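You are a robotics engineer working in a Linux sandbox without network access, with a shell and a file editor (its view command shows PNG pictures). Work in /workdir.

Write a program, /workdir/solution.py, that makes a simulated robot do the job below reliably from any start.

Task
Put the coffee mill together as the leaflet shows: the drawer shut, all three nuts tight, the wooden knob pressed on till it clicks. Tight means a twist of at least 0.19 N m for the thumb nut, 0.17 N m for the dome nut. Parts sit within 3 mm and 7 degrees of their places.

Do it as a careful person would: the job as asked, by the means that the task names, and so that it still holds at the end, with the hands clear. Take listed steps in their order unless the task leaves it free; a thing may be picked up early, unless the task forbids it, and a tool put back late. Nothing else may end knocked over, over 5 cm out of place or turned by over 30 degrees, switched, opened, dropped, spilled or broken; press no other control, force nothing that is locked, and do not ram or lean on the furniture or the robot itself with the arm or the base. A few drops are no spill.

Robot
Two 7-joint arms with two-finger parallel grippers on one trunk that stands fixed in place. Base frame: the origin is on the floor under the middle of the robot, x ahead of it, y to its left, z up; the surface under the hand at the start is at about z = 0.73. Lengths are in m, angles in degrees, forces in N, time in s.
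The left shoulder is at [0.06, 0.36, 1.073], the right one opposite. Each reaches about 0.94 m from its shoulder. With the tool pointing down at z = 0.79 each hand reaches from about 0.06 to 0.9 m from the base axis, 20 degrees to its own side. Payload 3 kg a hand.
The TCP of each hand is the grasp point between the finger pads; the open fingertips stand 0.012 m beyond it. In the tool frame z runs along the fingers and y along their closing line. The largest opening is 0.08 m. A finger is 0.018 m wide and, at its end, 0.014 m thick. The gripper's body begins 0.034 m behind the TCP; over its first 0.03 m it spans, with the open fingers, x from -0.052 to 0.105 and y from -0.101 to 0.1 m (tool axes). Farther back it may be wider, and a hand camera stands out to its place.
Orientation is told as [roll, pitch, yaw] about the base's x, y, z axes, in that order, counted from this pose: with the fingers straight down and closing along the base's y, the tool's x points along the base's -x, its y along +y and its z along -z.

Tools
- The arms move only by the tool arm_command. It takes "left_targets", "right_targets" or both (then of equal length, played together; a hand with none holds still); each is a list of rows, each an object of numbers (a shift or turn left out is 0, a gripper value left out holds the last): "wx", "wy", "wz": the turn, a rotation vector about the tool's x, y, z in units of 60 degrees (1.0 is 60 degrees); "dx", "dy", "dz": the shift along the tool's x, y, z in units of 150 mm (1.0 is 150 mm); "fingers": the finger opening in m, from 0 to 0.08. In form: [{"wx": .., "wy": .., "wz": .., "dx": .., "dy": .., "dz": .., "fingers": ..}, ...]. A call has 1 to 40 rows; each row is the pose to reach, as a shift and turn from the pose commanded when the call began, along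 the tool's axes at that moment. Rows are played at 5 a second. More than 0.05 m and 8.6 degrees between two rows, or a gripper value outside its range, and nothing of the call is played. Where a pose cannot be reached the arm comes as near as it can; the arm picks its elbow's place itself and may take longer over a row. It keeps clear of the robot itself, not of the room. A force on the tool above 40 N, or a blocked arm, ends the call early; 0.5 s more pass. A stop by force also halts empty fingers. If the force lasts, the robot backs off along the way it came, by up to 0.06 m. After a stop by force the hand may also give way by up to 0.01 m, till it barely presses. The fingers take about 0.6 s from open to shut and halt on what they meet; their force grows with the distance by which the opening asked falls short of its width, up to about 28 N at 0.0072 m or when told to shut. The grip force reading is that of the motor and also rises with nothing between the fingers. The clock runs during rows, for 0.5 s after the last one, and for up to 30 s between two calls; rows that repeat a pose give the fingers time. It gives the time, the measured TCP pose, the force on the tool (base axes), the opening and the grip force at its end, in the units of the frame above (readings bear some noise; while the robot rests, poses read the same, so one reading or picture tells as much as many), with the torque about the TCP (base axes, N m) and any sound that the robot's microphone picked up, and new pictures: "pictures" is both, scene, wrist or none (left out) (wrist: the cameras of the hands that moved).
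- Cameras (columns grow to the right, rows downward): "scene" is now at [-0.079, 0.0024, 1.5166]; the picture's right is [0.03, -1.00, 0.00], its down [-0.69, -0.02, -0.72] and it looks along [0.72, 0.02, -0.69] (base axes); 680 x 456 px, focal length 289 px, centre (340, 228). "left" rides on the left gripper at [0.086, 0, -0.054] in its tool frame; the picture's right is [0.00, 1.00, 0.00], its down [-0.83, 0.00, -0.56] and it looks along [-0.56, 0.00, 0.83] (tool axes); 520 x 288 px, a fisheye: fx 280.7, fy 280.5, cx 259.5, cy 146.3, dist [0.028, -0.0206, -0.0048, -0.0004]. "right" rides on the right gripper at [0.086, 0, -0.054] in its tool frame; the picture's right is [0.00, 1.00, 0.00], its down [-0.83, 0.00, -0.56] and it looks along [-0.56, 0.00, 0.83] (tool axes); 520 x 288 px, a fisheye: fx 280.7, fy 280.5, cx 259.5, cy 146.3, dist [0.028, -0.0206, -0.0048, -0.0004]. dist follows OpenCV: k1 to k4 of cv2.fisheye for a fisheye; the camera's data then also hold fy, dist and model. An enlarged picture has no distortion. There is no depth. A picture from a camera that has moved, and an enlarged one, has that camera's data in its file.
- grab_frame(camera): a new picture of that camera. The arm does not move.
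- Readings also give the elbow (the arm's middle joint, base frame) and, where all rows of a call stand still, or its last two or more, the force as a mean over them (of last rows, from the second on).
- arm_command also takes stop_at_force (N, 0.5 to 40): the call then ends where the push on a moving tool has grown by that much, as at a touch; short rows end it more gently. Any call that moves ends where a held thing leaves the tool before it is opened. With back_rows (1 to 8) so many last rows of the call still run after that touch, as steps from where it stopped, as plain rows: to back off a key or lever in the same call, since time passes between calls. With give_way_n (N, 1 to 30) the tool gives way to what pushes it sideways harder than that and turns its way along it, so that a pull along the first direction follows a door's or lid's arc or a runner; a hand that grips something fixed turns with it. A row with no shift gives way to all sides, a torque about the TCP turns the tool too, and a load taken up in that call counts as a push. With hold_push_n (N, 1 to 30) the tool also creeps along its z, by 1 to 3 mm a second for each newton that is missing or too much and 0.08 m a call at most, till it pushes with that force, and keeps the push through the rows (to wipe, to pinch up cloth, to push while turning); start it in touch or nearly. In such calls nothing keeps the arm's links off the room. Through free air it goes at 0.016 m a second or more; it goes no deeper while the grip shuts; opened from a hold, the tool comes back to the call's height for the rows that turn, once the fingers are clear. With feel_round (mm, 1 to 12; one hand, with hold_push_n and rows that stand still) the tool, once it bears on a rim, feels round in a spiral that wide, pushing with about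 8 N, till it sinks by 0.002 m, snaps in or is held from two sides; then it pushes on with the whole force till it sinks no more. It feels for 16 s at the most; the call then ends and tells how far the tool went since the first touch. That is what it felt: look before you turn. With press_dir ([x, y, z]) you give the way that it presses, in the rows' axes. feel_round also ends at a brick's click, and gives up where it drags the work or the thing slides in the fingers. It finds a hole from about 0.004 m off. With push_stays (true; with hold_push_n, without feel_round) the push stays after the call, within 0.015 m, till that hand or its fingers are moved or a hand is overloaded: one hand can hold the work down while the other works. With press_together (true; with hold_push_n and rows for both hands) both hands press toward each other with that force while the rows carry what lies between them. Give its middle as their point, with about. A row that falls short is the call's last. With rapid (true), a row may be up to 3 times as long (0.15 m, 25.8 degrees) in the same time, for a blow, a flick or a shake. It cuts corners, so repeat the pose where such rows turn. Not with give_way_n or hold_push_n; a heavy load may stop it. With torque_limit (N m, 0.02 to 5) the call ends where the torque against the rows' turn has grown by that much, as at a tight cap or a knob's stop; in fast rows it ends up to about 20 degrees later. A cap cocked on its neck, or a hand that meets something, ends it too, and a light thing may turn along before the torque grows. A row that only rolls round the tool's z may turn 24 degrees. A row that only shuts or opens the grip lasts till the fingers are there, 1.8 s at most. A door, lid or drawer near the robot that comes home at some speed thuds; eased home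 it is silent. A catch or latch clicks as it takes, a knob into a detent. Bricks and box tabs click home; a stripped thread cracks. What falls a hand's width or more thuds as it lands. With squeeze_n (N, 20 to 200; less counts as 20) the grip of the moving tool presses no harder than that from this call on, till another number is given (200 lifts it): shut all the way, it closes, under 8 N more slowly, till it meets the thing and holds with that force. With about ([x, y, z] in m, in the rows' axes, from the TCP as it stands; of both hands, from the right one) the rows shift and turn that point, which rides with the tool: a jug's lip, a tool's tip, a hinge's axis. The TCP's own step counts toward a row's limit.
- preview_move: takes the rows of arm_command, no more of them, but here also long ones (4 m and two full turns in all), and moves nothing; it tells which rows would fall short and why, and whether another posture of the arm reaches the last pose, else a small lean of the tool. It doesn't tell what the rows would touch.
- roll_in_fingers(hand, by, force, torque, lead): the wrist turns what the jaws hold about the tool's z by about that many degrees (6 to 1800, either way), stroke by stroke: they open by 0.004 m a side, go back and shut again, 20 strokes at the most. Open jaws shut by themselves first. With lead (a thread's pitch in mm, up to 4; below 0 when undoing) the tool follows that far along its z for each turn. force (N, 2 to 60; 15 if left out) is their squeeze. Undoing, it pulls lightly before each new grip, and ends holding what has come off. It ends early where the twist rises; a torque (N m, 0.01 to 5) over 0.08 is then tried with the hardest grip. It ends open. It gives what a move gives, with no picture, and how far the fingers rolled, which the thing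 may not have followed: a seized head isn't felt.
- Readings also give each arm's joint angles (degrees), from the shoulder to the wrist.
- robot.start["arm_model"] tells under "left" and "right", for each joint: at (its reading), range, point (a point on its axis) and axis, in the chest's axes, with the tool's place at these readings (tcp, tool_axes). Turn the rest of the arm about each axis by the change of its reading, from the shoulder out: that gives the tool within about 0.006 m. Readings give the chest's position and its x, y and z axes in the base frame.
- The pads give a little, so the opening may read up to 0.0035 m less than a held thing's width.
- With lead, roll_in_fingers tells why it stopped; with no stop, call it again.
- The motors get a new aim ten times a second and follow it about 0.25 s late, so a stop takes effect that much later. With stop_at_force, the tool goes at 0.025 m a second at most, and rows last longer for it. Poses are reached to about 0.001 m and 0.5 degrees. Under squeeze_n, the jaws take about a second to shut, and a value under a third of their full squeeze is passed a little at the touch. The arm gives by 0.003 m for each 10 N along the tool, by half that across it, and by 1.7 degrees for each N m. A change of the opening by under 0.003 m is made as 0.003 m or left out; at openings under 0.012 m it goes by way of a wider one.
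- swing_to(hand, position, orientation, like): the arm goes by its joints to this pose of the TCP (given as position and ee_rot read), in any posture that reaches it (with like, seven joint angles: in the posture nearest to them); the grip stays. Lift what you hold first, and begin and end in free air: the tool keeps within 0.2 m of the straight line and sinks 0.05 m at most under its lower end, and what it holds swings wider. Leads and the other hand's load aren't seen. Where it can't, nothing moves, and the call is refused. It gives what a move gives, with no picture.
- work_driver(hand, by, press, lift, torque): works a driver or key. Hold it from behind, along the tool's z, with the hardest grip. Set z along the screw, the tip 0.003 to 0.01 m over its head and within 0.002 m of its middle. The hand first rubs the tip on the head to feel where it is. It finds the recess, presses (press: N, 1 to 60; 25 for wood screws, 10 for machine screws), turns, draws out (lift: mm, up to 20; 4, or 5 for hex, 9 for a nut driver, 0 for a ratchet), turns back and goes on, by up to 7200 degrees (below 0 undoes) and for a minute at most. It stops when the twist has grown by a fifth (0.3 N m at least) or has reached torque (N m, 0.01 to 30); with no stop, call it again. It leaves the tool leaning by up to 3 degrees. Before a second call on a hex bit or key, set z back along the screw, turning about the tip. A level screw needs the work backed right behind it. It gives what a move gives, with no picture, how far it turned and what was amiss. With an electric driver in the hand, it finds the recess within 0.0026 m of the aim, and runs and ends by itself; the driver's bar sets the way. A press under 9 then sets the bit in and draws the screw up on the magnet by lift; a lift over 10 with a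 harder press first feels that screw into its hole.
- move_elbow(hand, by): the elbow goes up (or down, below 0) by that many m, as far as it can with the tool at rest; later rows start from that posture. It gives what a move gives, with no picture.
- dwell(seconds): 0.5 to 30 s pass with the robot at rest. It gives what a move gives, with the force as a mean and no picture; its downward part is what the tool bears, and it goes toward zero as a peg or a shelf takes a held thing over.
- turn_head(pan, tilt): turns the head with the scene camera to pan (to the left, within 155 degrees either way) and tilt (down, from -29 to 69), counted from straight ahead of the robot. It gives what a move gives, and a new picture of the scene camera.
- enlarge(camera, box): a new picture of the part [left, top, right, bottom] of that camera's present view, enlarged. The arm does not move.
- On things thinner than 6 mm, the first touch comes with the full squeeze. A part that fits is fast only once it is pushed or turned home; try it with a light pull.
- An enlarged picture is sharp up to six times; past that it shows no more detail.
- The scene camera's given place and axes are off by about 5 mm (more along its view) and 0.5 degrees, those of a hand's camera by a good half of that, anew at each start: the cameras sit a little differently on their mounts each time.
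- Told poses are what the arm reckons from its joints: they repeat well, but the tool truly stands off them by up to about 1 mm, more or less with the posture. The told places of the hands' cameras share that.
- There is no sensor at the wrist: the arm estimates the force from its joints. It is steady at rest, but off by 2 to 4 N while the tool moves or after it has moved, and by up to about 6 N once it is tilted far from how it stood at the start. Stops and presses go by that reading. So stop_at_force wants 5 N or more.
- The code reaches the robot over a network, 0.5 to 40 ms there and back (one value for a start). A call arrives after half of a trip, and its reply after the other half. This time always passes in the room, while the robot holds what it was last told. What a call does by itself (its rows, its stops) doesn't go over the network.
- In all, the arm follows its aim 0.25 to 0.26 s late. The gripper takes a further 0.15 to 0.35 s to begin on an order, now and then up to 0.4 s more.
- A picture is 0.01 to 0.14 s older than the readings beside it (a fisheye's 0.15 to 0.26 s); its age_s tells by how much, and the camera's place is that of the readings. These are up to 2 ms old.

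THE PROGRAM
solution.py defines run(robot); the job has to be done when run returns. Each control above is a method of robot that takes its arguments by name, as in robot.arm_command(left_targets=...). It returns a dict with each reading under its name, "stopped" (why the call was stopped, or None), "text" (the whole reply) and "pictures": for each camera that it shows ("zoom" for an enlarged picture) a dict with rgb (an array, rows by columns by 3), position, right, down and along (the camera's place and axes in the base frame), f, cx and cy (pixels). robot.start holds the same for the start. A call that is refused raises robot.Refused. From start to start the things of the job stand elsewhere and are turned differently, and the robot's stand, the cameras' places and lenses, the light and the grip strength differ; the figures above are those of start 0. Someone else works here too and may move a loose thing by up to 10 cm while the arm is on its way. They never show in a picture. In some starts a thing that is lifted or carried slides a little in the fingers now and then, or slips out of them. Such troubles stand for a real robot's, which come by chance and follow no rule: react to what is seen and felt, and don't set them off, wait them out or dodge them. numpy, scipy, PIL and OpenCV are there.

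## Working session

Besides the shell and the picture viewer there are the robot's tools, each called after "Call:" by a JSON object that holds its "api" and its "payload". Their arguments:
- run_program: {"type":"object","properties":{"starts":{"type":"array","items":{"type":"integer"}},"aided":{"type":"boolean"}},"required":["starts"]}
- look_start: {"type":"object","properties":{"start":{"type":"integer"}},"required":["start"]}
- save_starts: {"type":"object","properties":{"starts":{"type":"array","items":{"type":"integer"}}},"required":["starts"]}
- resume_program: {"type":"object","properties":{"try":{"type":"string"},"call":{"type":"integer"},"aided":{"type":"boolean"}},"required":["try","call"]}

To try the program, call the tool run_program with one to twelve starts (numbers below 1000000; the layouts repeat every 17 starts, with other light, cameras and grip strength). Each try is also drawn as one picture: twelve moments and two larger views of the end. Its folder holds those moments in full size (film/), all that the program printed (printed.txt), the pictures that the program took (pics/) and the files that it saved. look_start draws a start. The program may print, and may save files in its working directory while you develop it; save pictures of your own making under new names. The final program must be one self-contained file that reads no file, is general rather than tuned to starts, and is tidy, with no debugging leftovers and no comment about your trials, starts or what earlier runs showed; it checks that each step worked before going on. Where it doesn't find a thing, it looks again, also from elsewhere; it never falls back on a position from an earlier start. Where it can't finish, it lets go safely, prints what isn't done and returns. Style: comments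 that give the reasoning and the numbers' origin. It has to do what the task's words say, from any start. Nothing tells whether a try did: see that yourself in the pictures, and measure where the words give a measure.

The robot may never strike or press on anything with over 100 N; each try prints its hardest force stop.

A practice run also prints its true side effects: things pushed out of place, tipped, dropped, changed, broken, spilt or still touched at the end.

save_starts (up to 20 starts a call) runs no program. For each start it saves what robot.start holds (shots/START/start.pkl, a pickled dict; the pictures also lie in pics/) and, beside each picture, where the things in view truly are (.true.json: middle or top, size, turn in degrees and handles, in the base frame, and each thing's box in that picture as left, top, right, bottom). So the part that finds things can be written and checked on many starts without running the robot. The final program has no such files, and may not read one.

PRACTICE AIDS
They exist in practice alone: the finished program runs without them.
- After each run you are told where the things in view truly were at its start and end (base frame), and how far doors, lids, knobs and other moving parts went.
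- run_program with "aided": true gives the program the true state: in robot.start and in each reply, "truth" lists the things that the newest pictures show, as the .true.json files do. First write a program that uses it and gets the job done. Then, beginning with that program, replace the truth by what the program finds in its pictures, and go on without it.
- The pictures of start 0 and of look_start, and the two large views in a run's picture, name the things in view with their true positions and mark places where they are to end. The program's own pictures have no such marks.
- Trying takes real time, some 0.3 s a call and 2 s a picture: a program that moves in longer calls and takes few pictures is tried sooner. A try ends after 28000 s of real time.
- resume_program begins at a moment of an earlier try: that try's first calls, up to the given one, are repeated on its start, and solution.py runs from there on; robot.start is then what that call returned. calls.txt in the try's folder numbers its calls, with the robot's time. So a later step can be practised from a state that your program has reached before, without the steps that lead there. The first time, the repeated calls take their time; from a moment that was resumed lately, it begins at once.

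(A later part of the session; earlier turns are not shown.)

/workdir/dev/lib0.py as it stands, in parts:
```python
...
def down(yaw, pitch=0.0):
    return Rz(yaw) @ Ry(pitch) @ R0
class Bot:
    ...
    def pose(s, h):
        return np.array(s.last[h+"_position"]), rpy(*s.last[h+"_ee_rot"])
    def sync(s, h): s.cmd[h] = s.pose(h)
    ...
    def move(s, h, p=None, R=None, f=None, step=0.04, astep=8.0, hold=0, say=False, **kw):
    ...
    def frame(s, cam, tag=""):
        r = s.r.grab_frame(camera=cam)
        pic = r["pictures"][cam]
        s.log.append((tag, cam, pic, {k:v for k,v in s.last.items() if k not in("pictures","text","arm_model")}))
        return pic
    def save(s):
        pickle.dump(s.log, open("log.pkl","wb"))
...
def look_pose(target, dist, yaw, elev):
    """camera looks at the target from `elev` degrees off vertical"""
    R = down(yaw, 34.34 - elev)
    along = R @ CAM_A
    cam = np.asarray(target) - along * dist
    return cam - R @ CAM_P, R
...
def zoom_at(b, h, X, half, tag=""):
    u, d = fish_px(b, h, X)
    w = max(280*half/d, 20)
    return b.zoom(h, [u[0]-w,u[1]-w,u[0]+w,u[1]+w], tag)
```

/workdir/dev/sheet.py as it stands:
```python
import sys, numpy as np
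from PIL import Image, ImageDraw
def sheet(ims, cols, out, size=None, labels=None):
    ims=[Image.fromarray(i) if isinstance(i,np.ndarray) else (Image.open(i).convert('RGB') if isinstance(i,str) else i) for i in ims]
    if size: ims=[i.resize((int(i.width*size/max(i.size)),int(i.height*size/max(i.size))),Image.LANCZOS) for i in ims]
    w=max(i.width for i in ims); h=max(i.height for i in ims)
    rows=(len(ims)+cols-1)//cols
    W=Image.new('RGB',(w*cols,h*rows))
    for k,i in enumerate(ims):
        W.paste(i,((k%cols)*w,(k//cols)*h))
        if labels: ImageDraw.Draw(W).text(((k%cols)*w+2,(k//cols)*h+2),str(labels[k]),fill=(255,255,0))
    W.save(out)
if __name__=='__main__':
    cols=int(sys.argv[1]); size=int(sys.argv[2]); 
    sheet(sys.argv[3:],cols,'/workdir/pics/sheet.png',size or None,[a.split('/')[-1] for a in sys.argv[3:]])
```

View /workdir/pics/a.png

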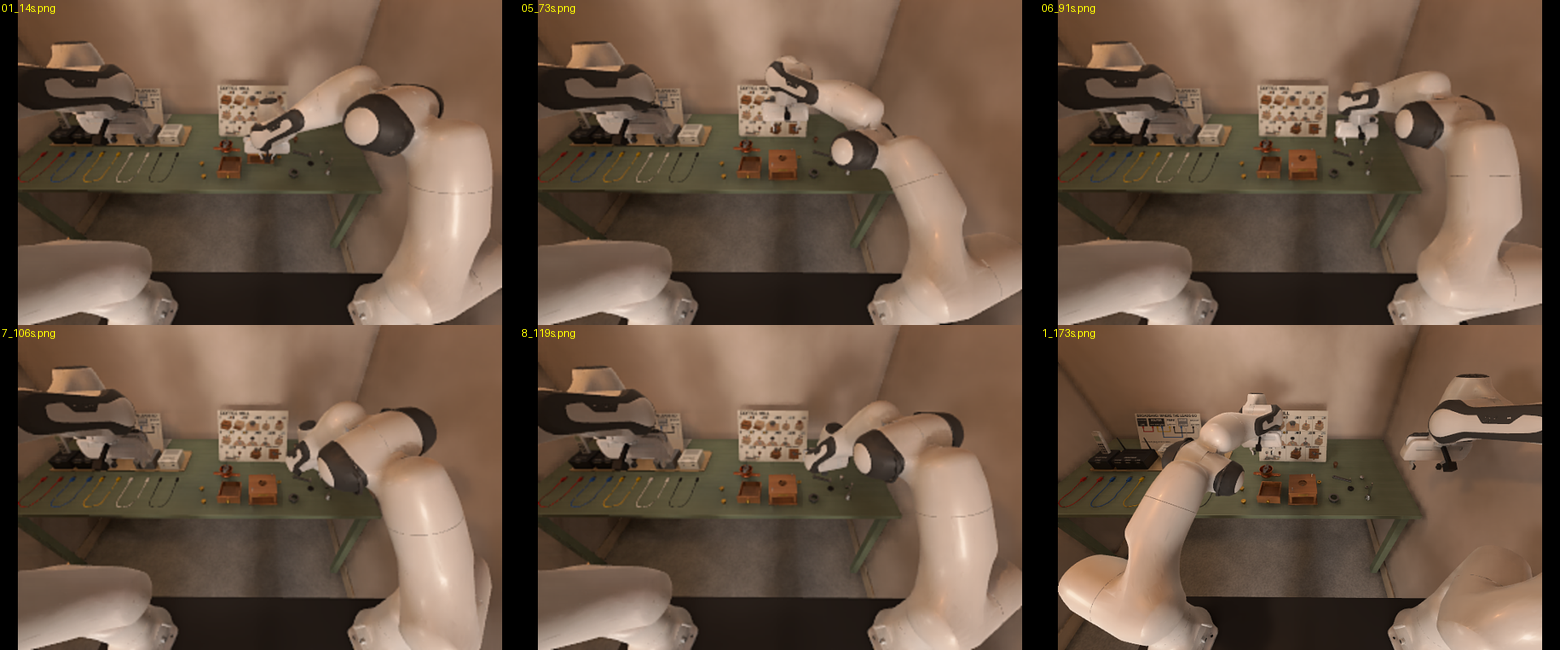

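```bash
mkdir -p /workdir/src; cd /workdir/src; cat > 00_head.py <<'EOF'
import cv2
import numpy as np
from scipy.optimize import least_squares
from scipy.spatial.transform import Rotation

MM = 0.001
UP = np.array([0.0, 0.0, 1.0])
EOF
cat > 10_geom.py <<'EOF'


# ------------------------------------------------------------------ geometry

def turn(vector):
    """Rotation matrix of a rotation vector in degrees."""
    return Rotation.from_rotvec(np.asarray(vector, float), degrees=True).as_matrix()


def yawed(angle):
    return turn(UP * angle)


def turn_vector(matrix):
    return Rotation.from_matrix(matrix).as_rotvec(degrees=True)


def wrap(angle, period=360.0):
    return (angle + period / 2) % period - period / 2


def unit(vector):
    return vector / np.maximum(np.linalg.norm(vector, axis=-1, keepdims=True), 1e-12)


def heading(vector):
    return np.degrees(np.arctan2(vector[1], vector[0]))


def flat(vector):
    """Length of a vector as seen from above."""
    return float(np.hypot(vector[0], vector[1]))


class Pose:
    """A frame: its origin p and its axes R (columns), in the frame it is given in."""

    def __init__(self, p=(0, 0, 0), R=None):
        self.p = np.array(p, float)
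        self.R = np.eye(3) if R is None else np.array(R, float)

    def __matmul__(self, other):
        return Pose(self.at(other.p), self.R @ other.R)

    def at(self, points):
        return np.asarray(points, float) @ self.R.T + self.p

    def local(self, points):
        return (np.asarray(points, float) - self.p) @ self.R

    def inverse(self):
        return Pose(-self.R.T @ self.p, self.R.T)

    def shifted(self, shift):
        return Pose(self.p + shift, self.R)

    def raised(self, height):
        return self.shifted(UP * height)

    def nudged(self, change):
        """Shifted by change[:3] and turned about its origin by change[3:] degrees."""
        return Pose(self.p + change[:3], turn(change[3:]) @ self.R)

    def swung(self, vector, pivot):
        """Turned about the point pivot."""
        R = turn(vector)
        return Pose(pivot + R @ (self.p - pivot), R @ self.R)

    @property
    def yaw(self):
        return heading(self.R[:, 0])

    @property
    def tilt(self):
        return float(np.degrees(np.arccos(np.clip(self.R[2, 2], -1, 1))))


def upright(p, yaw=0.0):
    return Pose(p, yawed(yaw))


# -------------------------------------------------------------- solid models
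# A part is a list of simple bodies, added or cut away in turn, in mm. They give
# the edges that a camera should see and tell which of them are hidden.

SKIN = 0.2  # mm; a ray that only grazes a body is not hidden by it


class Round:
    """A turned body: rows of (z, radius), from the bottom up.

    rims: the rows that show as sharp circles (all if None).
    """

    def __init__(self, rows, at=(0, 0), rims=None, cut=False, frame=None, outline=True):
        self.z, self.r = np.array(rows, float).T
        self.rims = range(len(rows)) if rims is None else rims
        self.cut, self.outline = cut, outline and not cut
        self.frame = frame or Pose([at[0], at[1], 0])

    def inside(self, points):
        x, y, z = self.frame.local(points).T
        skin = -SKIN if self.cut else SKIN
        within = (z > self.z[0] + skin) & (z < self.z[-1] - skin)
        return within & (np.hypot(x, y) < np.interp(z, self.z, self.r) - skin)

    def edges(self, eye, spacing):
        eye = self.frame.local(eye)
        points, tangents = [np.zeros((0, 3))], [np.zeros((0, 3))]
        for k in self.rims:
            count = 2 * int(max(4, np.pi * round(self.r[k]) / spacing))
            a = np.arange(count) * 2 * np.pi / count
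            points.append(np.c_[self.r[k] * np.cos(a), self.r[k] * np.sin(a), np.full(count, self.z[k])])
            tangents.append(np.c_[-np.sin(a), np.cos(a), 0 * a])
        for k in range(len(self.z) - 1 if self.outline else 0):
            dz, dr = self.z[k + 1] - self.z[k], self.r[k + 1] - self.r[k]
            if dz < 0.05:
                continue
            count = int(max(1, round(np.hypot(dz, dr)) / spacing))
            s = (np.arange(count) + 0.5) / count
            z, r = self.z[k] + s * dz, self.r[k] + s * dr
            # The outline is where the surface normal is square to the line of sight.
            cosine = (r + dr / dz * (eye[2] - z)) / max(flat(eye), 1e-6)
            z, r, off = (v[abs(cosine) < 1] for v in (z, r, np.arccos(np.clip(cosine, -1, 1))))
            for a in np.radians(heading(eye)) + off, np.radians(heading(eye)) - off:
                points.append(np.c_[r * np.cos(a), r * np.sin(a), z])
                normal = np.c_[np.cos(a), np.sin(a), np.full(len(a), -dr / dz)]
                tangents.append(unit(np.cross(normal, eye - points[-1])))
        return self.frame.at(np.vstack(points)), np.vstack(tangents) @ self.frame.R.T


class Prism:
    """A convex polygon (anticlockwise) drawn up from z0 to z1.

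    show: its sharp edges - b(ottom), t(op), u(pright); sides: which sides have them.
    """

    def __init__(self, corners, z0, z1, show="btu", sides=None, cut=False):
        self.corners = np.array(corners, float)
        self.steps = np.roll(self.corners, -1, axis=0) - self.corners
        self.z0, self.z1, self.show, self.cut = z0, z1, show, cut
        self.sides = range(len(corners)) if sides is None else sides

    def inside(self, points):
        skin = -SKIN if self.cut else SKIN
        outward = unit(np.c_[self.steps[:, 1], -self.steps[:, 0]])
        beyond = points[:, :2] @ outward.T - np.sum(self.corners * outward, axis=1)
        return (beyond < -skin).all(axis=1) & (points[:, 2] > self.z0 + skin) & (points[:, 2] < self.z1 - skin)

    def edges(self, eye, spacing):
        lines = []
        for k in self.sides:
            corner, step = self.corners[k], self.steps[k]
            lines += [((*corner, z), (*step, 0)) for key, z in (("b", self.z0), ("t", self.z1)) if key in self.show]
            lines += [((*corner, self.z0), (0, 0, self.z1 - self.z0))] * ("u" in self.show)
        points, tangents = [np.zeros((0, 3))], [np.zeros((0, 3))]
        for start, step in np.array(lines, float):
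            count = int(max(2, round(np.linalg.norm(step)) / spacing))
            points.append(start + np.outer((np.arange(count) + 0.5) / count, step))
            tangents.append(np.tile(unit(step), (count, 1)))
        return np.vstack(points), np.vstack(tangents)


def box(x0, x1, y0, y1, z0, z1, **options):
    return Prism([(x0, y0), (x1, y0), (x1, y1), (x0, y1)], z0, z1, **options)


def slab(half, z0, z1, **options):
    return box(-half, half, -half, half, z0, z1, **options)


def bore(radius, z0, z1, **options):
    return Round([(z0, radius), (z1, radius)], cut=True, **options)


class Shape:
    """spacing: mm between the edge points that stand for it."""

    def __init__(self, spacing, *bodies):
        self.spacing, self.bodies = spacing, bodies
        corners = self.edges(np.array([1.0, 0.0, 0.0]))[0]
        self.low, self.high = corners.min(axis=0), corners.max(axis=0)
        self.middle = (self.low + self.high) / 2
        self.radius = float(np.linalg.norm(corners - self.middle, axis=1).max())

    def edges(self, eye, thin=1.0):
        found = [body.edges(eye / MM, self.spacing * thin) for body in self.bodies]
        return np.vstack([f[0] for f in found]) * MM, np.vstack([f[1] for f in found])

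    def inside(self, points):
        solid = np.zeros(len(points), bool)
        for body in self.bodies:
            solid = solid & ~body.inside(points / MM) if body.cut else solid | body.inside(points / MM)
        return solid

    def hides(self, points, eye):
        """Which of the points the shape hides from the eye (all in its own frame)."""
        rays = unit(eye - points)
        nearest = np.sum((self.middle - points) * rays, axis=1)
        reach = self.radius + 3 * MM
        passing = np.linalg.norm(points + rays * nearest[:, None] - self.middle, axis=1) < reach
        first = np.maximum(nearest - reach, 0.6 * MM)[passing]
        along = first[:, None] + np.arange(0, 2 * reach, max(0.7 * MM, reach / 30))
        probes = points[passing, None] + along[..., None] * rays[passing, None]
        hidden = np.zeros(len(points), bool)
        hidden[passing] = self.inside(probes.reshape(-1, 3)).reshape(along.shape).any(axis=1)
        return hidden
EOF
cat > 30_view.py <<'EOF'


# ------------------------------------------------------------------ pictures

class View:
    """An enlarged (so undistorted) picture with its camera.

    mount: the camera's true frame in its told frame; screens: (shape, pose) of
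    things that may stand in front of what is sought.
    """

    def __init__(self, picture, mount=None, screens=()):
        self.rgb = picture["rgb"]
        u, _, v = np.linalg.svd(np.column_stack([picture[k] for k in ("right", "down", "along")]))
        self.told = Pose(picture["position"], u @ v)
        self.camera = self.told @ (mount or Pose())
        self.f, self.centre = picture["f"], np.array([picture["cx"], picture["cy"]])
        self.screens = list(screens)
        # Logarithms make edges as strong in shade as in light. Steel mirrors the table
        # and differs from it more in hue than in brightness, so hue counts double.
        r, g, b = cv2.split(np.log(self.rgb.astype(np.float32) + 12))
        self.tones = cv2.merge([(r + g + b) / 3, 2 * (r - g), 1.2 * (b - g)])
        self.smoothed = {}

    def project(self, points, camera=None):
        seen = (camera or self.camera).local(points)
        return self.centre + self.f * seen[..., :2] / seen[..., 2:] - 0.5

    def ground(self, pixels, z):
        """Where the rays through these pixels meet the level z."""
        rays = (np.asarray(pixels, float) + 0.5 - self.centre) / self.f
        rays = np.concatenate([rays, np.ones_like(rays[..., :1])], axis=-1) @ self.camera.R.T
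        return self.camera.p + rays * ((z - self.camera.p[2]) / rays[..., 2:])

    def scale(self, point):
        """Pixels to the metre at a point."""
        return self.f / self.camera.local(point)[2]

    def holds(self, pixels, border=3):
        return np.all((pixels > border) & (pixels < np.array(self.rgb.shape[1::-1]) - 1 - border), axis=-1)

    def sample(self, pixels, blur):
        blur = max(1.0, round(blur * 2) / 2)
        if blur not in self.smoothed:
            self.smoothed[blur] = cv2.GaussianBlur(self.tones, (0, 0), blur)
        return cv2.remap(self.smoothed[blur], pixels.astype(np.float32), None, cv2.INTER_LINEAR,
                         borderMode=cv2.BORDER_REPLICATE)

    def outline(self, shape, pose, thin=1.0):
        """The shape's edges that show here: points in its frame, their pixels and normals."""
        eye = pose.local(self.camera.p)
        points, tangents = shape.edges(eye, thin)
        shown = self.holds(self.project(pose.at(points)))
        shown[shown] = ~shape.hides(points[shown], eye)
        for other, place in self.screens:
            if other is not shape:
                shown[shown] = ~other.hides(place.local(pose.at(points[shown])), place.local(self.camera.p))
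        points, tangents = points[shown], tangents[shown]
        pixels = self.project(pose.at(points))
        way = unit(self.project(pose.at(points + 0.1 * MM * tangents)) - pixels)
        return points, pixels, np.c_[-way[:, 1], way[:, 0]]

    def find_edges(self, pixels, normals, reach, blur):
        """The likeliest edge along each normal: its offset in pixels and its strength."""
        steps = np.arange(-np.ceil(reach) - 2, np.ceil(reach) + 3)
        lines = pixels[:, None] + steps[:, None] * normals[:, None]
        aside = 1.5 * blur * np.c_[normals[:, 1], -normals[:, 0]][:, None]
        profile = sum(self.sample(lines + k * aside, blur) for k in (-1, 0, 1)) / 3
        slope = np.linalg.norm(profile[:, 2:] - profile[:, :-2], axis=2) * blur
        left, mid, right = slope[:, :-2], slope[:, 1:-1], slope[:, 2:]
        steps = steps[2:-2]
        merit = np.sqrt(mid) * (mid >= left) * (mid > right) * np.exp(-(steps / reach) ** 2)
        rows, best = np.arange(len(pixels)), merit.argmax(axis=1)
        left, mid, right = left[rows, best], mid[rows, best], right[rows, best]
        between = 0.5 * (right - left) / np.maximum(2 * mid - left - right, 1e-6)
        return steps[best] + np.clip(between, -0.5, 0.5), mid * (merit[rows, best] > 0)
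EOF
cd ../dev; cat > common.py <<'EOF'
import sys, glob, pickle, os
sys.path.insert(0,'/workdir/dev')
def load(maxn=99):
    src="".join(open(f).read() for f in sorted(glob.glob('/workdir/src/[0-9]*.py')) if int(os.path.basename(f)[:2])<=maxn)
    return src
from sheet import sheet
EOF
cat > dims.py <<'EOF'
# measuring tool: fits dimensions, part pose and camera mount to many pictures
from common import *
exec(load(30))
def overlay(v, shape, pose, flip=True, scale=1):
    im=(255*(v.rgb/255.)**0.7).astype(np.uint8).copy()
    if scale!=1: im=cv2.resize(im,None,fx=scale,fy=scale,interpolation=cv2.INTER_CUBIC)
    for sh,po in ([(shape,pose)] if not isinstance(shape,list) else zip(shape,pose)):
        _,px,n=v.outline(sh,po)
        for p in px: cv2.circle(im,tuple(np.round(((p+.5)*scale-.5)*16).astype(int)),14,(0,255,255),-1,cv2.LINE_AA,4)
    return im[::-1,::-1] if flip else im
def mountpose(m): return Pose(m[:3]*MM,turn(m[3:]))
def fitdims(pics, make, dims, free, pose, psig, mount, msig=None, reaches=(3,2,1.2,0.8,0.5,0.4), pervw=0.0, dsig=3.0):
    dims=dict(dims); mount=np.array(mount,float); views=[View(p) for p in pics]
    nd=len(free); nv=len(views); off=np.zeros((nv,3)); d0=np.array([dims[k] for k in free],float); m0=mount.copy()
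    psig=np.array(psig,float); 
    for reach in reaches:
        sh=make(dims); data=[]
        for i,v in enumerate(views):
            v.camera=(v.told@mountpose(mount)).shifted(off[i]*MM)
            eye=pose.local(v.camera.p)
            allp,_=sh.edges(eye)
            pts,px,n=v.outline(sh,pose)
            idx=np.array([np.argmin(np.abs(allp-p).sum(1)) for p in pts],int)
            J=np.zeros((len(pts),3,nd))
            for j,k in enumerate(free):
                for e in (0.003,-0.003):
                    d2=dict(dims); d2[k]+=e
                    q=make(d2).edges(eye)[0]
                    if len(q)==len(allp): J[:,:,j]=(q-allp)[idx]/e; break
            s=v.scale(pose.at(sh.middle))*MM
            o,st=v.find_edges(px,n,max(reach*s,2.5),max(1,reach*s/6))
            w=np.clip((st-0.015)/0.08,0,1)
            data.append((pts,J,px+n*o[:,None],n,w,s))
        dcur=np.array([dims[k] for k in free],float)
        def res(x,parts=False):
            po=pose.nudged(x[nd:nd+6]*psig*[MM,MM,MM,1,1,1]); m=mount+(x[nd+6:nd+12]*msig if msig is not None else 0)
            out=[]
            for i,(v,(pts,J,q,n,w,s)) in enumerate(zip(views,data)):
                cam=(v.told@mountpose(m)).shifted((off[i]+x[nd+12+3*i:nd+15+3*i]*pervw)*MM)
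                out.append(np.sum((v.project(po.at(pts+J@x[:nd]),cam)-q)*n,1)/s*w)
            if parts: return out
            pri=[(dcur+x[:nd]-d0)/dsig*0.05,x[nd:nd+6]*0.02,x[nd+6:nd+12]*0.02,((off.ravel()/pervw+x[nd+12:]) if pervw else x[nd+12:])*0.3]
            return np.concatenate(out+pri)
        x=least_squares(res,np.zeros(nd+12+3*nv),loss='cauchy',f_scale=max(0.12,reach/4),max_nfev=12).x
        out=res(x,True)
        for j,k in enumerate(free): dims[k]+=x[j]
        pose=pose.nudged(x[nd:nd+6]*psig*[MM,MM,MM,1,1,1])
        if msig is not None: mount=mount+x[nd+6:nd+12]*msig
        off=off+x[nd+12:].reshape(-1,3)*pervw
    for i,v in enumerate(views): v.camera=(v.told@mountpose(mount)).shifted(off[i]*MM)
    print('dims',{k:round(float(dims[k]),2) for k in free})
    print('pose',np.round(pose.p*1000,2),round(pose.yaw,2),'mount',np.round(mount,3))
    print('rms',[round(float(np.sqrt(np.mean(o**2))),2) for o in out])
    if pervw: print('off',np.round(off,2).tolist())
    return dims,pose,mount,views,make(dims)
L=pickle.load(open('/workdir/runs/007_start15/log.pkl','rb'))
P=lambda ids:[L[i][2] for i in ids]
EOF
cat > m1.py <<'EOF'
from dims import *
mk=lambda d:Shape(1.5,Round([(d['z'],d['R']),(24,d['R'])],rims=[1],outline=False),bore(d['ri'],0,24,rims=[1]))
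d,pose,m,vs,sh=fitdims(P(range(8,20)),mk,dict(R=27,ri=18,z=17),['R','ri'],upright([0.631,-0.159,0.73]),[5,5,0,0,0,0],np.zeros(6),np.array([3,3,3,.3,.3,.3]),reaches=(6,5,4,3,2,1.2,0.8,0.5))
d,pose,m,vs,sh=fitdims(P(range(8,20)),mk,d,['R','ri'],pose,[5,5,5,0,0,0],m,np.array([3,3,3,.3,.3,.3]),reaches=(1.2,0.8,0.5,0.4))
fitdims(P(range(8,20)),mk,d,['R','ri'],pose,[5,5,5,0,0,0],m,None,reaches=(1.2,0.8,0.5,0.4),pervw=0.5)
sheet([overlay(v,sh,pose) for v in vs],4,'/workdir/pics/a.png',380)
EOF
time python3 m1.py
```

```text
dims {'R': 27.29, 'ri': 18.12}
pose [ 630.98 -160.5   730.  ] 0.0 mount [-0.021 -0.33  -4.829  0.024  0.135  0.301]
rms [0.37, 0.32, 0.27, 0.14, 0.12, 0.22, 0.17, 0.36, 0.33, 0.22, 0.16, 0.19]
dims {'R': 27.13, 'ri': 17.99}
pose [ 631.04 -160.46  729.99] 0.0 mount [ 0.433 -0.252 -3.203  0.03   0.044  0.39 ]
rms [0.31, 0.24, 0.24, 0.15, 0.12, 0.16, 0.13, 0.26, 0.27, 0.19, 0.15, 0.14]
dims {'R': 27.0, 'ri': 17.96}
pose [ 631.01 -160.26  730.18] 0.0 mount [ 0.433 -0.252 -3.203  0.03   0.044  0.39 ]
rms [0.14, 0.14, 0.1, 0.12, 0.12, 0.08, 0.11, 0.1, 0.14, 0.12, 0.13, 0.13]
off [[0.03, -0.48, -0.15], [-0.58, 0.35, 0.73], [0.12, -0.18, 0.03], [0.28, -0.26, -0.3], [0.02, -0.59, -0.88], [-0.03, 1.55, -0.43], [0.03, 0.4, -0.0], [1.0, 0.68, 0.14], [-0.51, 0.23, 1.04], [-0.36, 0.02, 0.18], [-0.03, -0.01, 0.04], [-1.34, -0.03, -1.1]]
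real	0m9.426s
user	0m13.727s
sys	0m0.863s
```

View /workdir/pics/a.png

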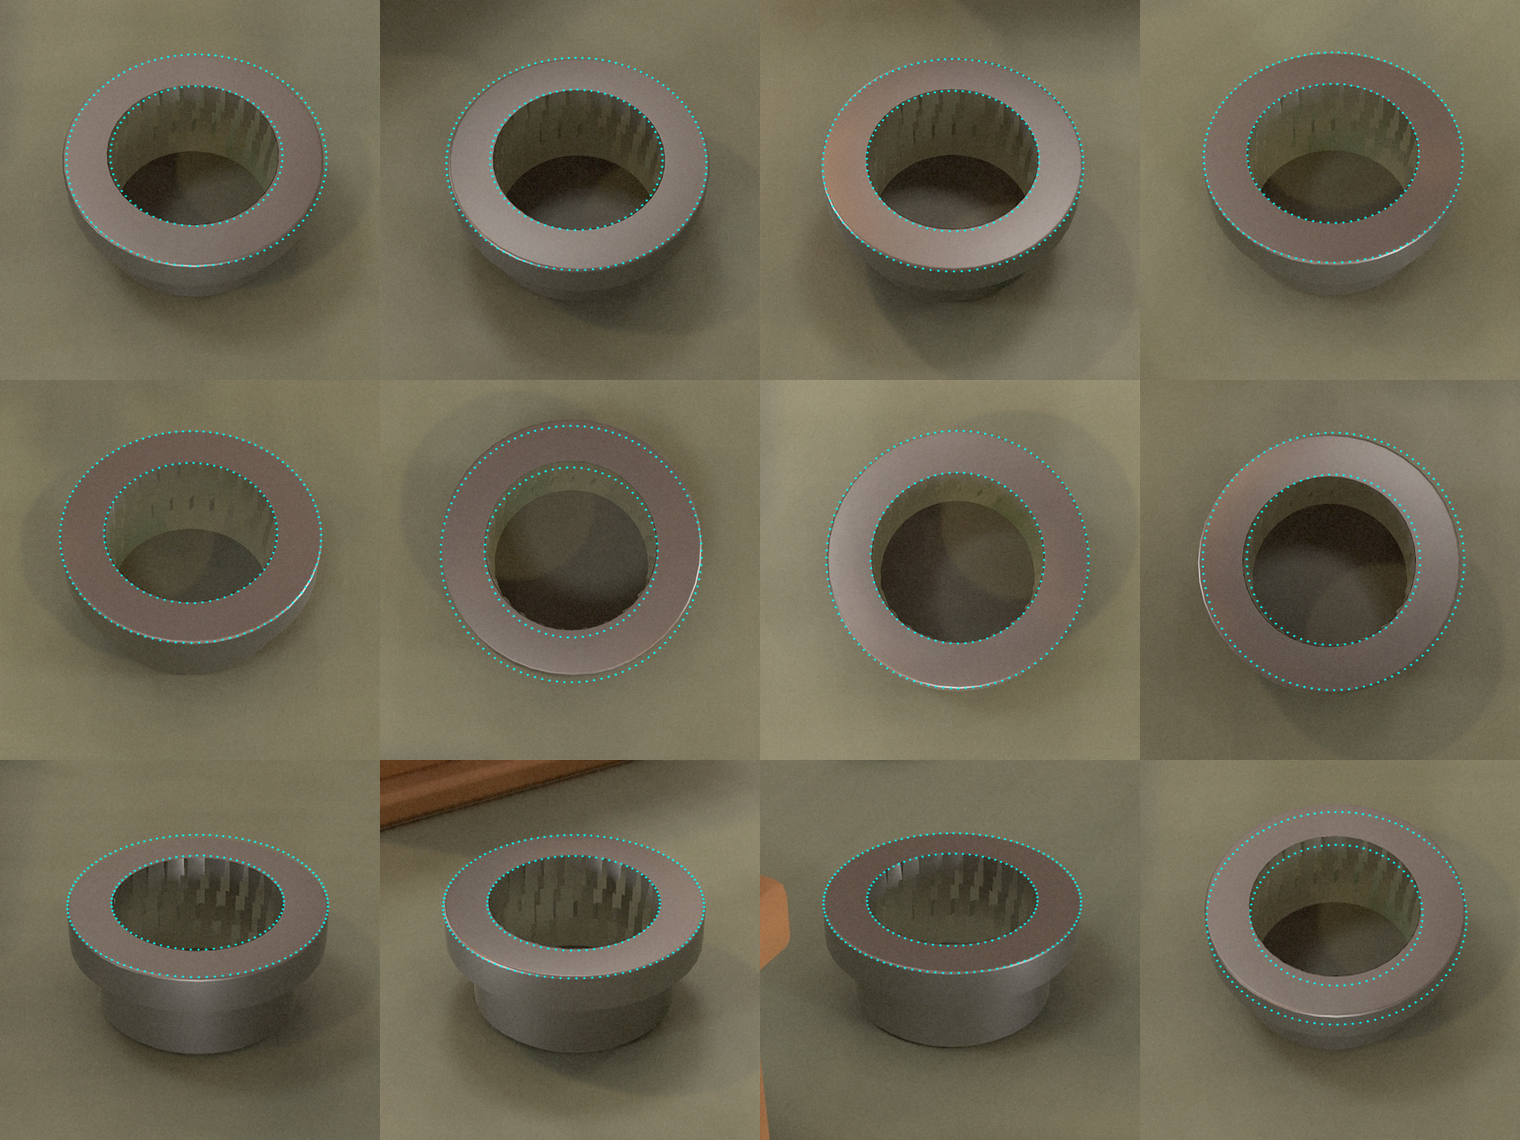

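```bash
cd /workdir/dev; cat > m2.py <<'EOF'
from dims import *
mR=np.array([0.4,-0.25,-3.2,0.03,0.04,0.39])
def case(d): return Shape(3,
  slab(d['B'],0,d['zb']), slab(d['W'],d['zb'],d['zt'],show='ub'), slab(d['T'],d['zt'],d['H']),
  box(-d['W'],d['W']-8,-d['o'],d['o'],d['zb'],d['zo'],cut=True),
  bore(d['rh'],d['zt'],d['H'],rims=[1]),
  Round([(d['H'],d['rs']),(d['zs'],d['rs'])],at=(-d['s'],d['s'])),Round([(d['H'],d['rs']),(d['zs'],d['rs'])],at=(d['s'],-d['s'])))
D=dict(B=74,zb=8,W=66,zt=76,T=70,H=86,o=55,zo=54,rh=21.5,rs=3,zs=101,s=52)
d,pose,m,vs,sh=fitdims(P([20,22,24,26,28]),case,D,[k for k in D if k not in('B',)],upright([0.669,-0.001,0.73],2),[5,5,0,0,0,2],mR,None,reaches=(7,6,5,4,3,2,1.5,1.2,0.8),pervw=0.4)
sheet([overlay(vs[i],sh,pose,scale=1.5) for i in (0,1,3,4)],2,'/workdir/pics/a.png')
EOF
time python3 m2.py
```

```text
dims {'zb': 0.17, 'W': 64.6, 'zt': 73.37, 'T': 68.67, 'H': 81.66, 'o': 54.95, 'zo': 50.51, 'rh': 21.88, 'rs': 2.7, 'zs': 97.88, 's': 49.87}
pose [668.17  -1.33 730.  ] 0.89 mount [ 0.4  -0.25 -3.2   0.03  0.04  0.39]
rms [0.46, 0.41, 0.53, 0.5, 0.44]
off [[0.65, -1.68, -4.92], [-0.43, 0.57, -5.06], [0.12, -3.22, -5.63], [2.09, -0.07, -4.04], [-0.14, 2.81, -5.25]]
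real	0m9.189s
user	0m15.593s
sys	0m0.457s
```

View /workdir/pics/a.png

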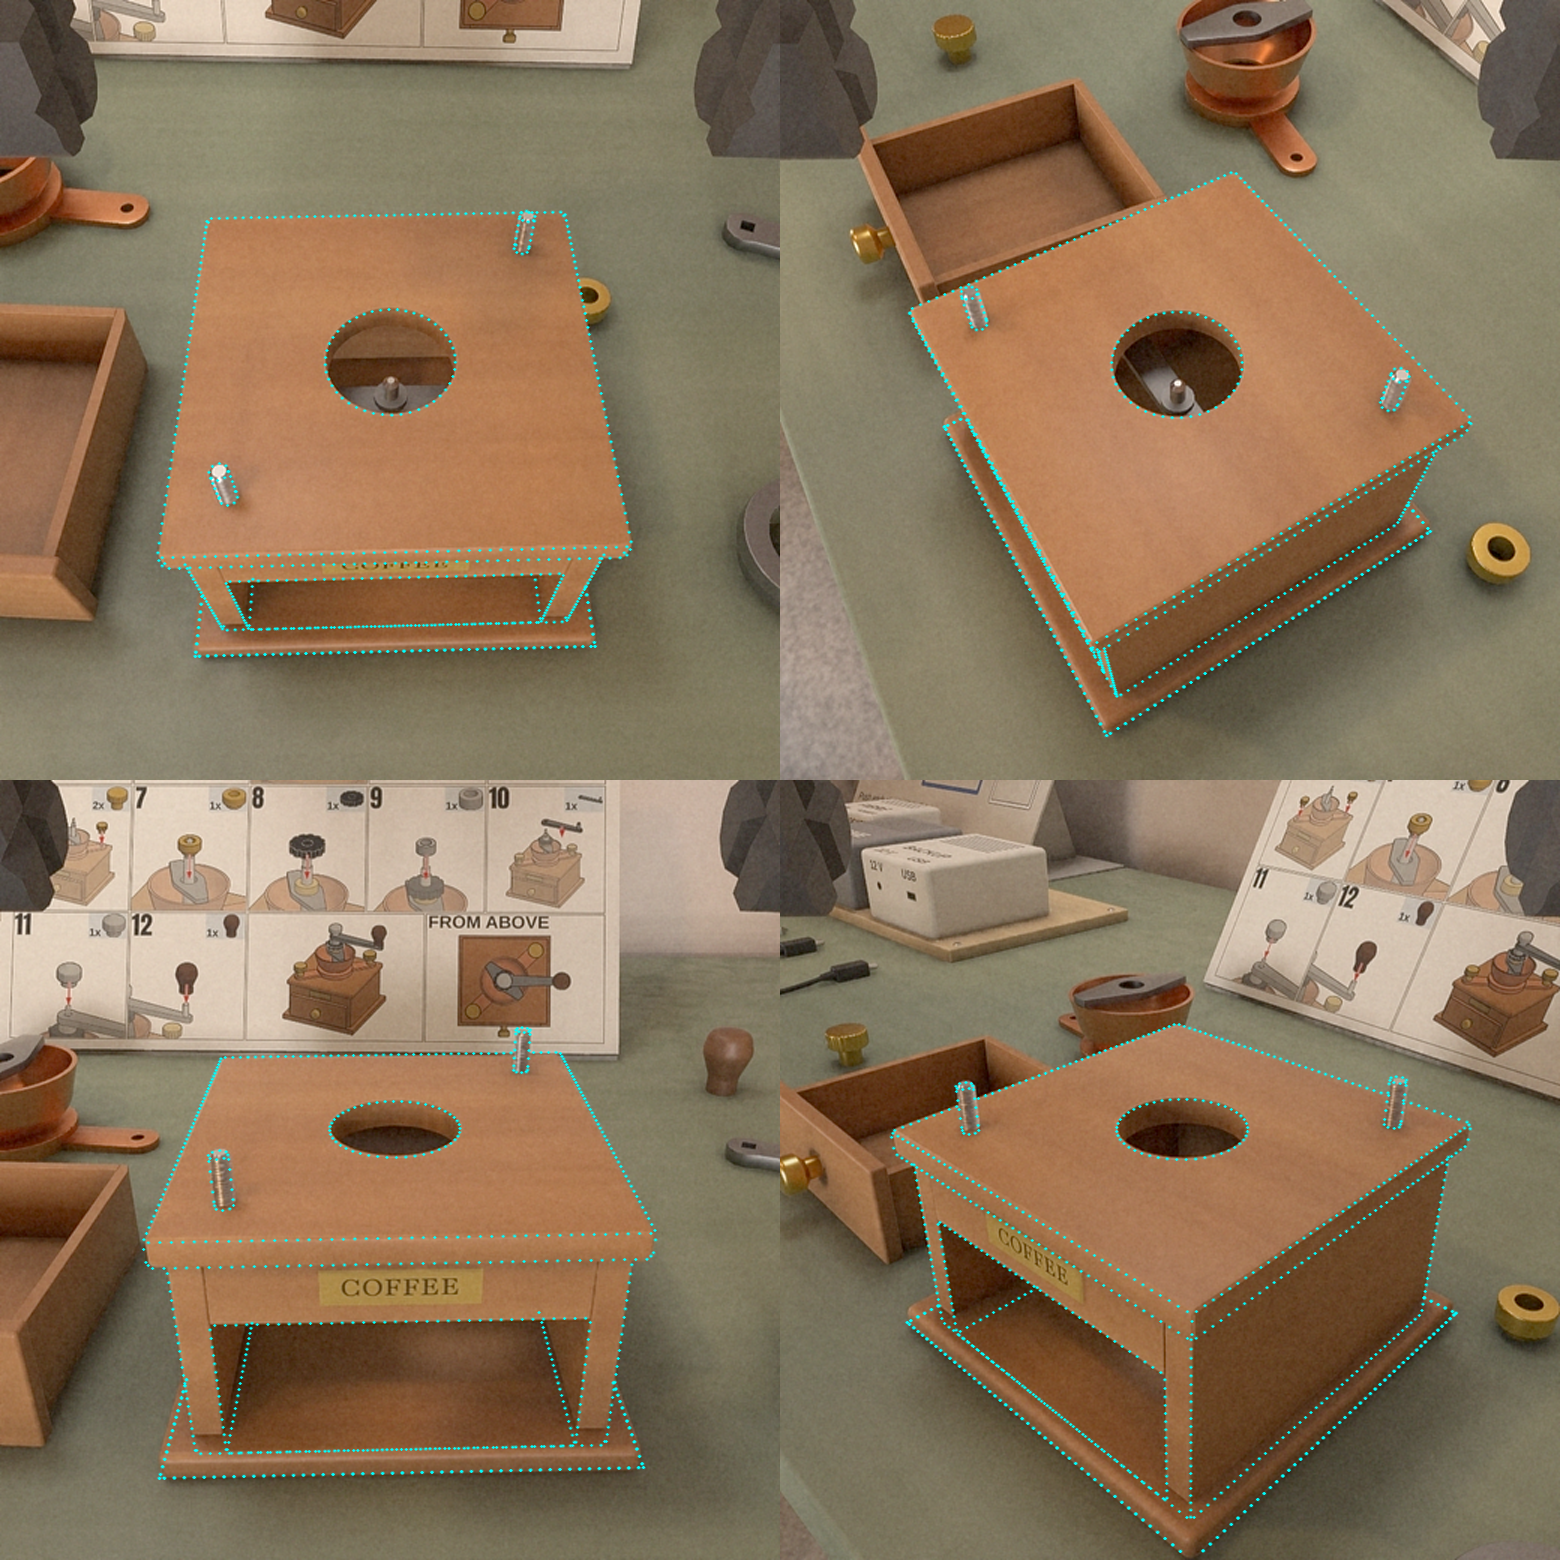

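```bash
cd /workdir/dev; cat > e5.py <<'EOF'
def run(robot):
    b = Bot(robot)
    T = {}
    for t in robot.start["truth"]: T.setdefault(t["name"],np.array(t["centre"]))
    h="right"; c=T["ring burr"]
    b.move("left", [0.45,0.45,1.1])
    for yaw,elev,d in [(0,34,.18),(0,34,.3),(60,34,.18),(-60,34,.18),(-120,34,.18),(0,10,.22),(0,34,.18)]:
        p,R=look_pose(c,d,yaw,elev)
        b.move(h,p,R)
        for k in range(3):
            zoom_at(b,h,c,0.04,"ring")
            b.last=robot.dwell(seconds=0.5)
    # the same thing seen from different places, tool upright
    for yaw,dx,dy,z in [(0,-0.02,0.06,0.86),(0,-0.02,-0.06,0.86),(0,0.03,0,0.86),(0,0,0,0.80),(0,0,0,0.78),(45,0,0,0.80),(90,0,0,0.80),(-45,0,0,0.8),(-90,0,0,0.8),(-135,0,0,0.8)]:
        b.move(h,[c[0]+dx,c[1]+dy,z],down(yaw),hold=4)
        zoom_at(b,h,c,0.04,"ring2")
    b.save()
EOF
cat lib0.py e5.py > ../solution.py
```

```text
(no output)
```

Call:
{"api": "run_program", "payload": {"starts": [15], "aided": true}}

```text
start 15: the program ran to its end; ended at 64 s after 70 calls; force stops 0; side effects: none; picture: runs/008_start15/film.png
truly, at the start (base frame, m): mill case middle [0.785, 0.012, 0.78], turned -89.0 degrees; mill drawer middle [0.661, 0.169, 0.753], turned -92.0 degrees; ring burr middle [0.631, -0.159, 0.742], turned -71.0 degrees; cone burr middle [0.645, -0.338, 0.787], turned -79.0 degrees; copper hopper middle [0.833, 0.21, 0.753], turned -97.0 degrees; brass bush middle [0.759, -0.093, 0.736], turned -109.0 degrees; setting ring middle [0.713, -0.262, 0.734], turned -68.0 degrees; steel collar middle [0.722, -0.352, 0.735], turned -103.0 degrees; crank middle [0.792, -0.224, 0.743], turned -114.0 degrees; thumb nut middle [0.606, 0.298, 0.741],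 turned -95.0 degrees; thumb nut middle [0.698, 0.326, 0.741], turned -65.0 degrees; dome nut middle [0.795, -0.338, 0.741], turned -121.0 degrees; wooden knob middle [0.902, -0.199, 0.75], turned -71.0 degrees
truly, at the end (base frame, m): mill case middle [0.785, 0.012, 0.78], turned -89.0 degrees; mill drawer middle [0.661, 0.169, 0.753], turned -92.0 degrees; ring burr middle [0.692, -0.169, 0.742], turned -70.0 degrees; cone burr middle [0.645, -0.338, 0.787], turned -79.0 degrees; copper hopper middle [0.833, 0.21, 0.753], turned -97.0 degrees; brass bush middle [0.759, -0.093, 0.736], turned -109.0 degrees; setting ring middle [0.713, -0.262, 0.734], turned -68.0 degrees; steel collar middle [0.722, -0.352, 0.735], turned -103.0 degrees; crank middle [0.792, -0.224, 0.743], turned -114.0 degrees; thumb nut middle [0.606, 0.298, 0.741], turned -95.0 degrees; thumb nut middle [0.698, 0.326, 0.741], turned -65.0 degrees; dome nut middle [0.795, -0.338, 0.741], turned -121.0 degrees; wooden knob middle [0.902, -0.199, 0.75], turned -71.0 degrees; black lead middle [0.656, 0.534, 0.732]
```

```bash
cd /workdir/dev; cat > m3.py <<'EOF'
from dims import *
L=pickle.load(open('/workdir/runs/008_start15/log.pkl','rb'))
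mk=lambda d:Shape(1.5,Round([(d['z'],d['R']),(24,d['R'])],rims=[1],outline=False),bore(d['ri'],0,24,rims=[1]))
D=dict(R=26.9,ri=18,z=17)
ids=[2,5,8,11,14,17,20]+list(range(21,31))
d,pose,m,vs,sh=fitdims([L[i][2] for i in ids],mk,D,['R'],upright([0.631,-0.159,0.73]),[5,5,0,0,0,0],np.array([0.4,-0.25,-3.2,0.03,0.04,0.39]),np.array([3,3,3,.3,.3,.3]),reaches=(3,2,1.2,0.8,0.5))
import io,contextlib
for i,l in enumerate(L):
    with contextlib.redirect_stdout(io.StringIO()):
        _,p,_,_,_=fitdims([l[2]],mk,d,[],pose,[5,5,0,0,0,0],m,None,reaches=(3,2,1.2,0.6))
        _,q,_,_,_=fitdims([l[2]],mk,d,[],p,[5,5,5,0,0,0],m,None,reaches=(1.2,0.6,.4))
    print(i,l[3]['clock'],l[2]['age_s'],l[3]['right_position'],l[3]['right_ee_rot'],np.round((p.p-pose.p)[:2]*1000,2),np.round((q.p-pose.p)*1000,2))
EOF
python3 m3.py
```

```text
dims {'R': 26.98}
pose [ 631.02 -160.48  730.  ] 0.0 mount [-0.161 -1.025 -1.259 -0.186  0.151 -0.249]
rms [0.15, 0.19, 0.17, 0.13, 0.14, 0.17, 0.2, 0.17, 0.22, 0.15, 0.06, 0.06, 0.08, 0.02, 0.03, 0.02, 0.03]
0 5.2 0.207 [0.6158, -0.159, 0.8379] [-0.2, 0.4, -0.1] [3.45 1.3 ] [2.53 1.36 1.1 ]
1 6.2 0.23 [0.6159, -0.1587, 0.8367] [-0.1, 0.3, -0.1] [-0.13 -0.02] [ 0.72 -0.1  -0.92]
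2 7.2 0.22 [0.616, -0.1587, 0.8368] [-0.1, 0.3, -0.1] [-0.04  0.  ] [ 0.77 -0.05 -0.86]
3 9.5 0.229 [0.5488, -0.1592, 0.9367] [-0.1, 0.2, -0.2] [-0.39  0.27] [ 1.05  0.24 -1.74]
4 10.5 0.219 [0.5491, -0.1591, 0.9363] [-0.1, 0.3, -0.1] [0.07 0.05] [ 1.56  0.   -1.8 ]
5 11.5 0.209 [0.5491, -0.1591, 0.9363] [-0.1, 0.3, -0.1] [0.03 0.07] [ 1.49  0.01 -1.76]
6 14.7 0.204 [0.624, -0.172, 0.8372] [-0.1, 0.5, 60.3] [1.42 0.99] [ 1.56  1.23 -0.4 ]
7 15.7 0.227 [0.6237, -0.1716, 0.8371] [-0.1, 0.5, 60.0] [-0.17 -0.  ] [ 0.3   0.78 -1.11]
8 16.7 0.227 [0.6237, -0.1717, 0.837] [-0.1, 0.5, 60.0] [-0.08  0.01] [ 0.36  0.78 -1.05]
9 21.2 0.203 [0.6238, -0.1456, 0.837] [0.1, 0.5, -60.2] [-0.52  0.17] [-0.22 -0.3  -0.56]
10 22.2 0.216 [0.624, -0.1459, 0.8372] [0.1, 0.5, -60.0] [ 0.1  -0.13] [ 0.29 -0.45 -0.4 ]
11 23.3 0.206 [0.624, -0.1459, 0.8371] [0.1, 0.5, -60.0] [ 0.13 -0.08] [ 0.31 -0.37 -0.37]
12 26.6 0.212 [0.6385, -0.1456, 0.8369] [-0.2, 0.1, -120.1] [-0.41  0.28] [-0.11  0.98  0.82]
13 27.6 0.202 [0.6387, -0.1459, 0.8368] [-0.1, 0.1, -120.0] [-0.04  0.19] [0.03 0.34 0.2 ]
14 28.6 0.225 [0.6387, -0.1458, 0.8368] [-0.1, 0.1, -120.0] [-0.07  0.14] [0.   0.31 0.22]
15 33.4 0.225 [0.6495, -0.1592, 0.874] [0.1, 24.2, 0.1] [-0.11 -0.34] [ 0.13 -0.43 -1.33]
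16 34.4 0.215 [0.6494, -0.1589, 0.874] [0.0, 24.2, -0.2] [-0.18 -0.1 ] [ 0.02 -0.13 -1.07]
17 35.4 0.204 [0.6494, -0.1589, 0.8739] [0.0, 24.2, -0.2] [-0.15 -0.12] [ 0.02 -0.16 -0.92]
18 37.5 0.231 [0.6157, -0.1593, 0.8368] [0.3, 0.4, 0.0] [ 0.14 -0.89] [ 0.3  -0.88 -0.14]
19 38.5 0.22 [0.6158, -0.1591, 0.8367] [0.2, 0.5, 0.0] [ 0.38 -0.1 ] [ 0.89 -0.13 -0.57]
20 39.6 0.21 [0.6158, -0.1591, 0.8367] [0.2, 0.5, 0.0] [ 0.26 -0.08] [ 0.8  -0.14 -0.61]
21 42.3 0.224 [0.6108, -0.0987, 0.8598] [-0.2, 0.0, -0.1] [ 0.04 -0.12] [ 0.67 -0.47 -0.77]
22 44.2 0.217 [0.6112, -0.2189, 0.8598] [0.1, 0.0, -0.1] [-0.03  0.19] [ 1.32  0.81 -1.65]
23 45.9 0.208 [0.6609, -0.1583, 0.8603] [0.1, 0.0, -0.1] [-0.1   0.04] [ 0.45 -0.08 -1.26]
24 47.6 0.2 [0.6312, -0.1587, 0.8003] [0.1, 0.0, -0.1] [0.85 0.71] [ 1.17  0.82 -0.51]
25 49.2 0.214 [0.631, -0.1589, 0.7803] [0.1, 0.0, -0.1] [-1.25 -0.15] [-1.25 -0.35  0.12]
26 51.7 0.208 [0.6311, -0.159, 0.8002] [-0.2, 0.0, 44.8] [-1.1  -1.25] [-0.85 -1.22 -0.63]
27 54.2 0.202 [0.631, -0.1593, 0.7999] [-0.2, 0.0, 90.0] [0.48 0.2 ] [ 0.56 -0.02  0.3 ]
28 58.9 0.213 [0.6314, -0.1585, 0.8003] [0.2, 0.0, -44.9] [ 1.53 -0.69] [ 1.65 -0.63 -0.  ]
29 61.5 0.207 [0.6313, -0.1586, 0.7999] [0.2, -0.1, -90.0] [0.08 1.06] [-0.03  1.43  0.47]
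30 64.0 0.201 [0.6314, -0.1588, 0.8006] [0.0, 0.1, -135.0] [0.66 0.18] [ 0.64  0.34 -0.08]
```

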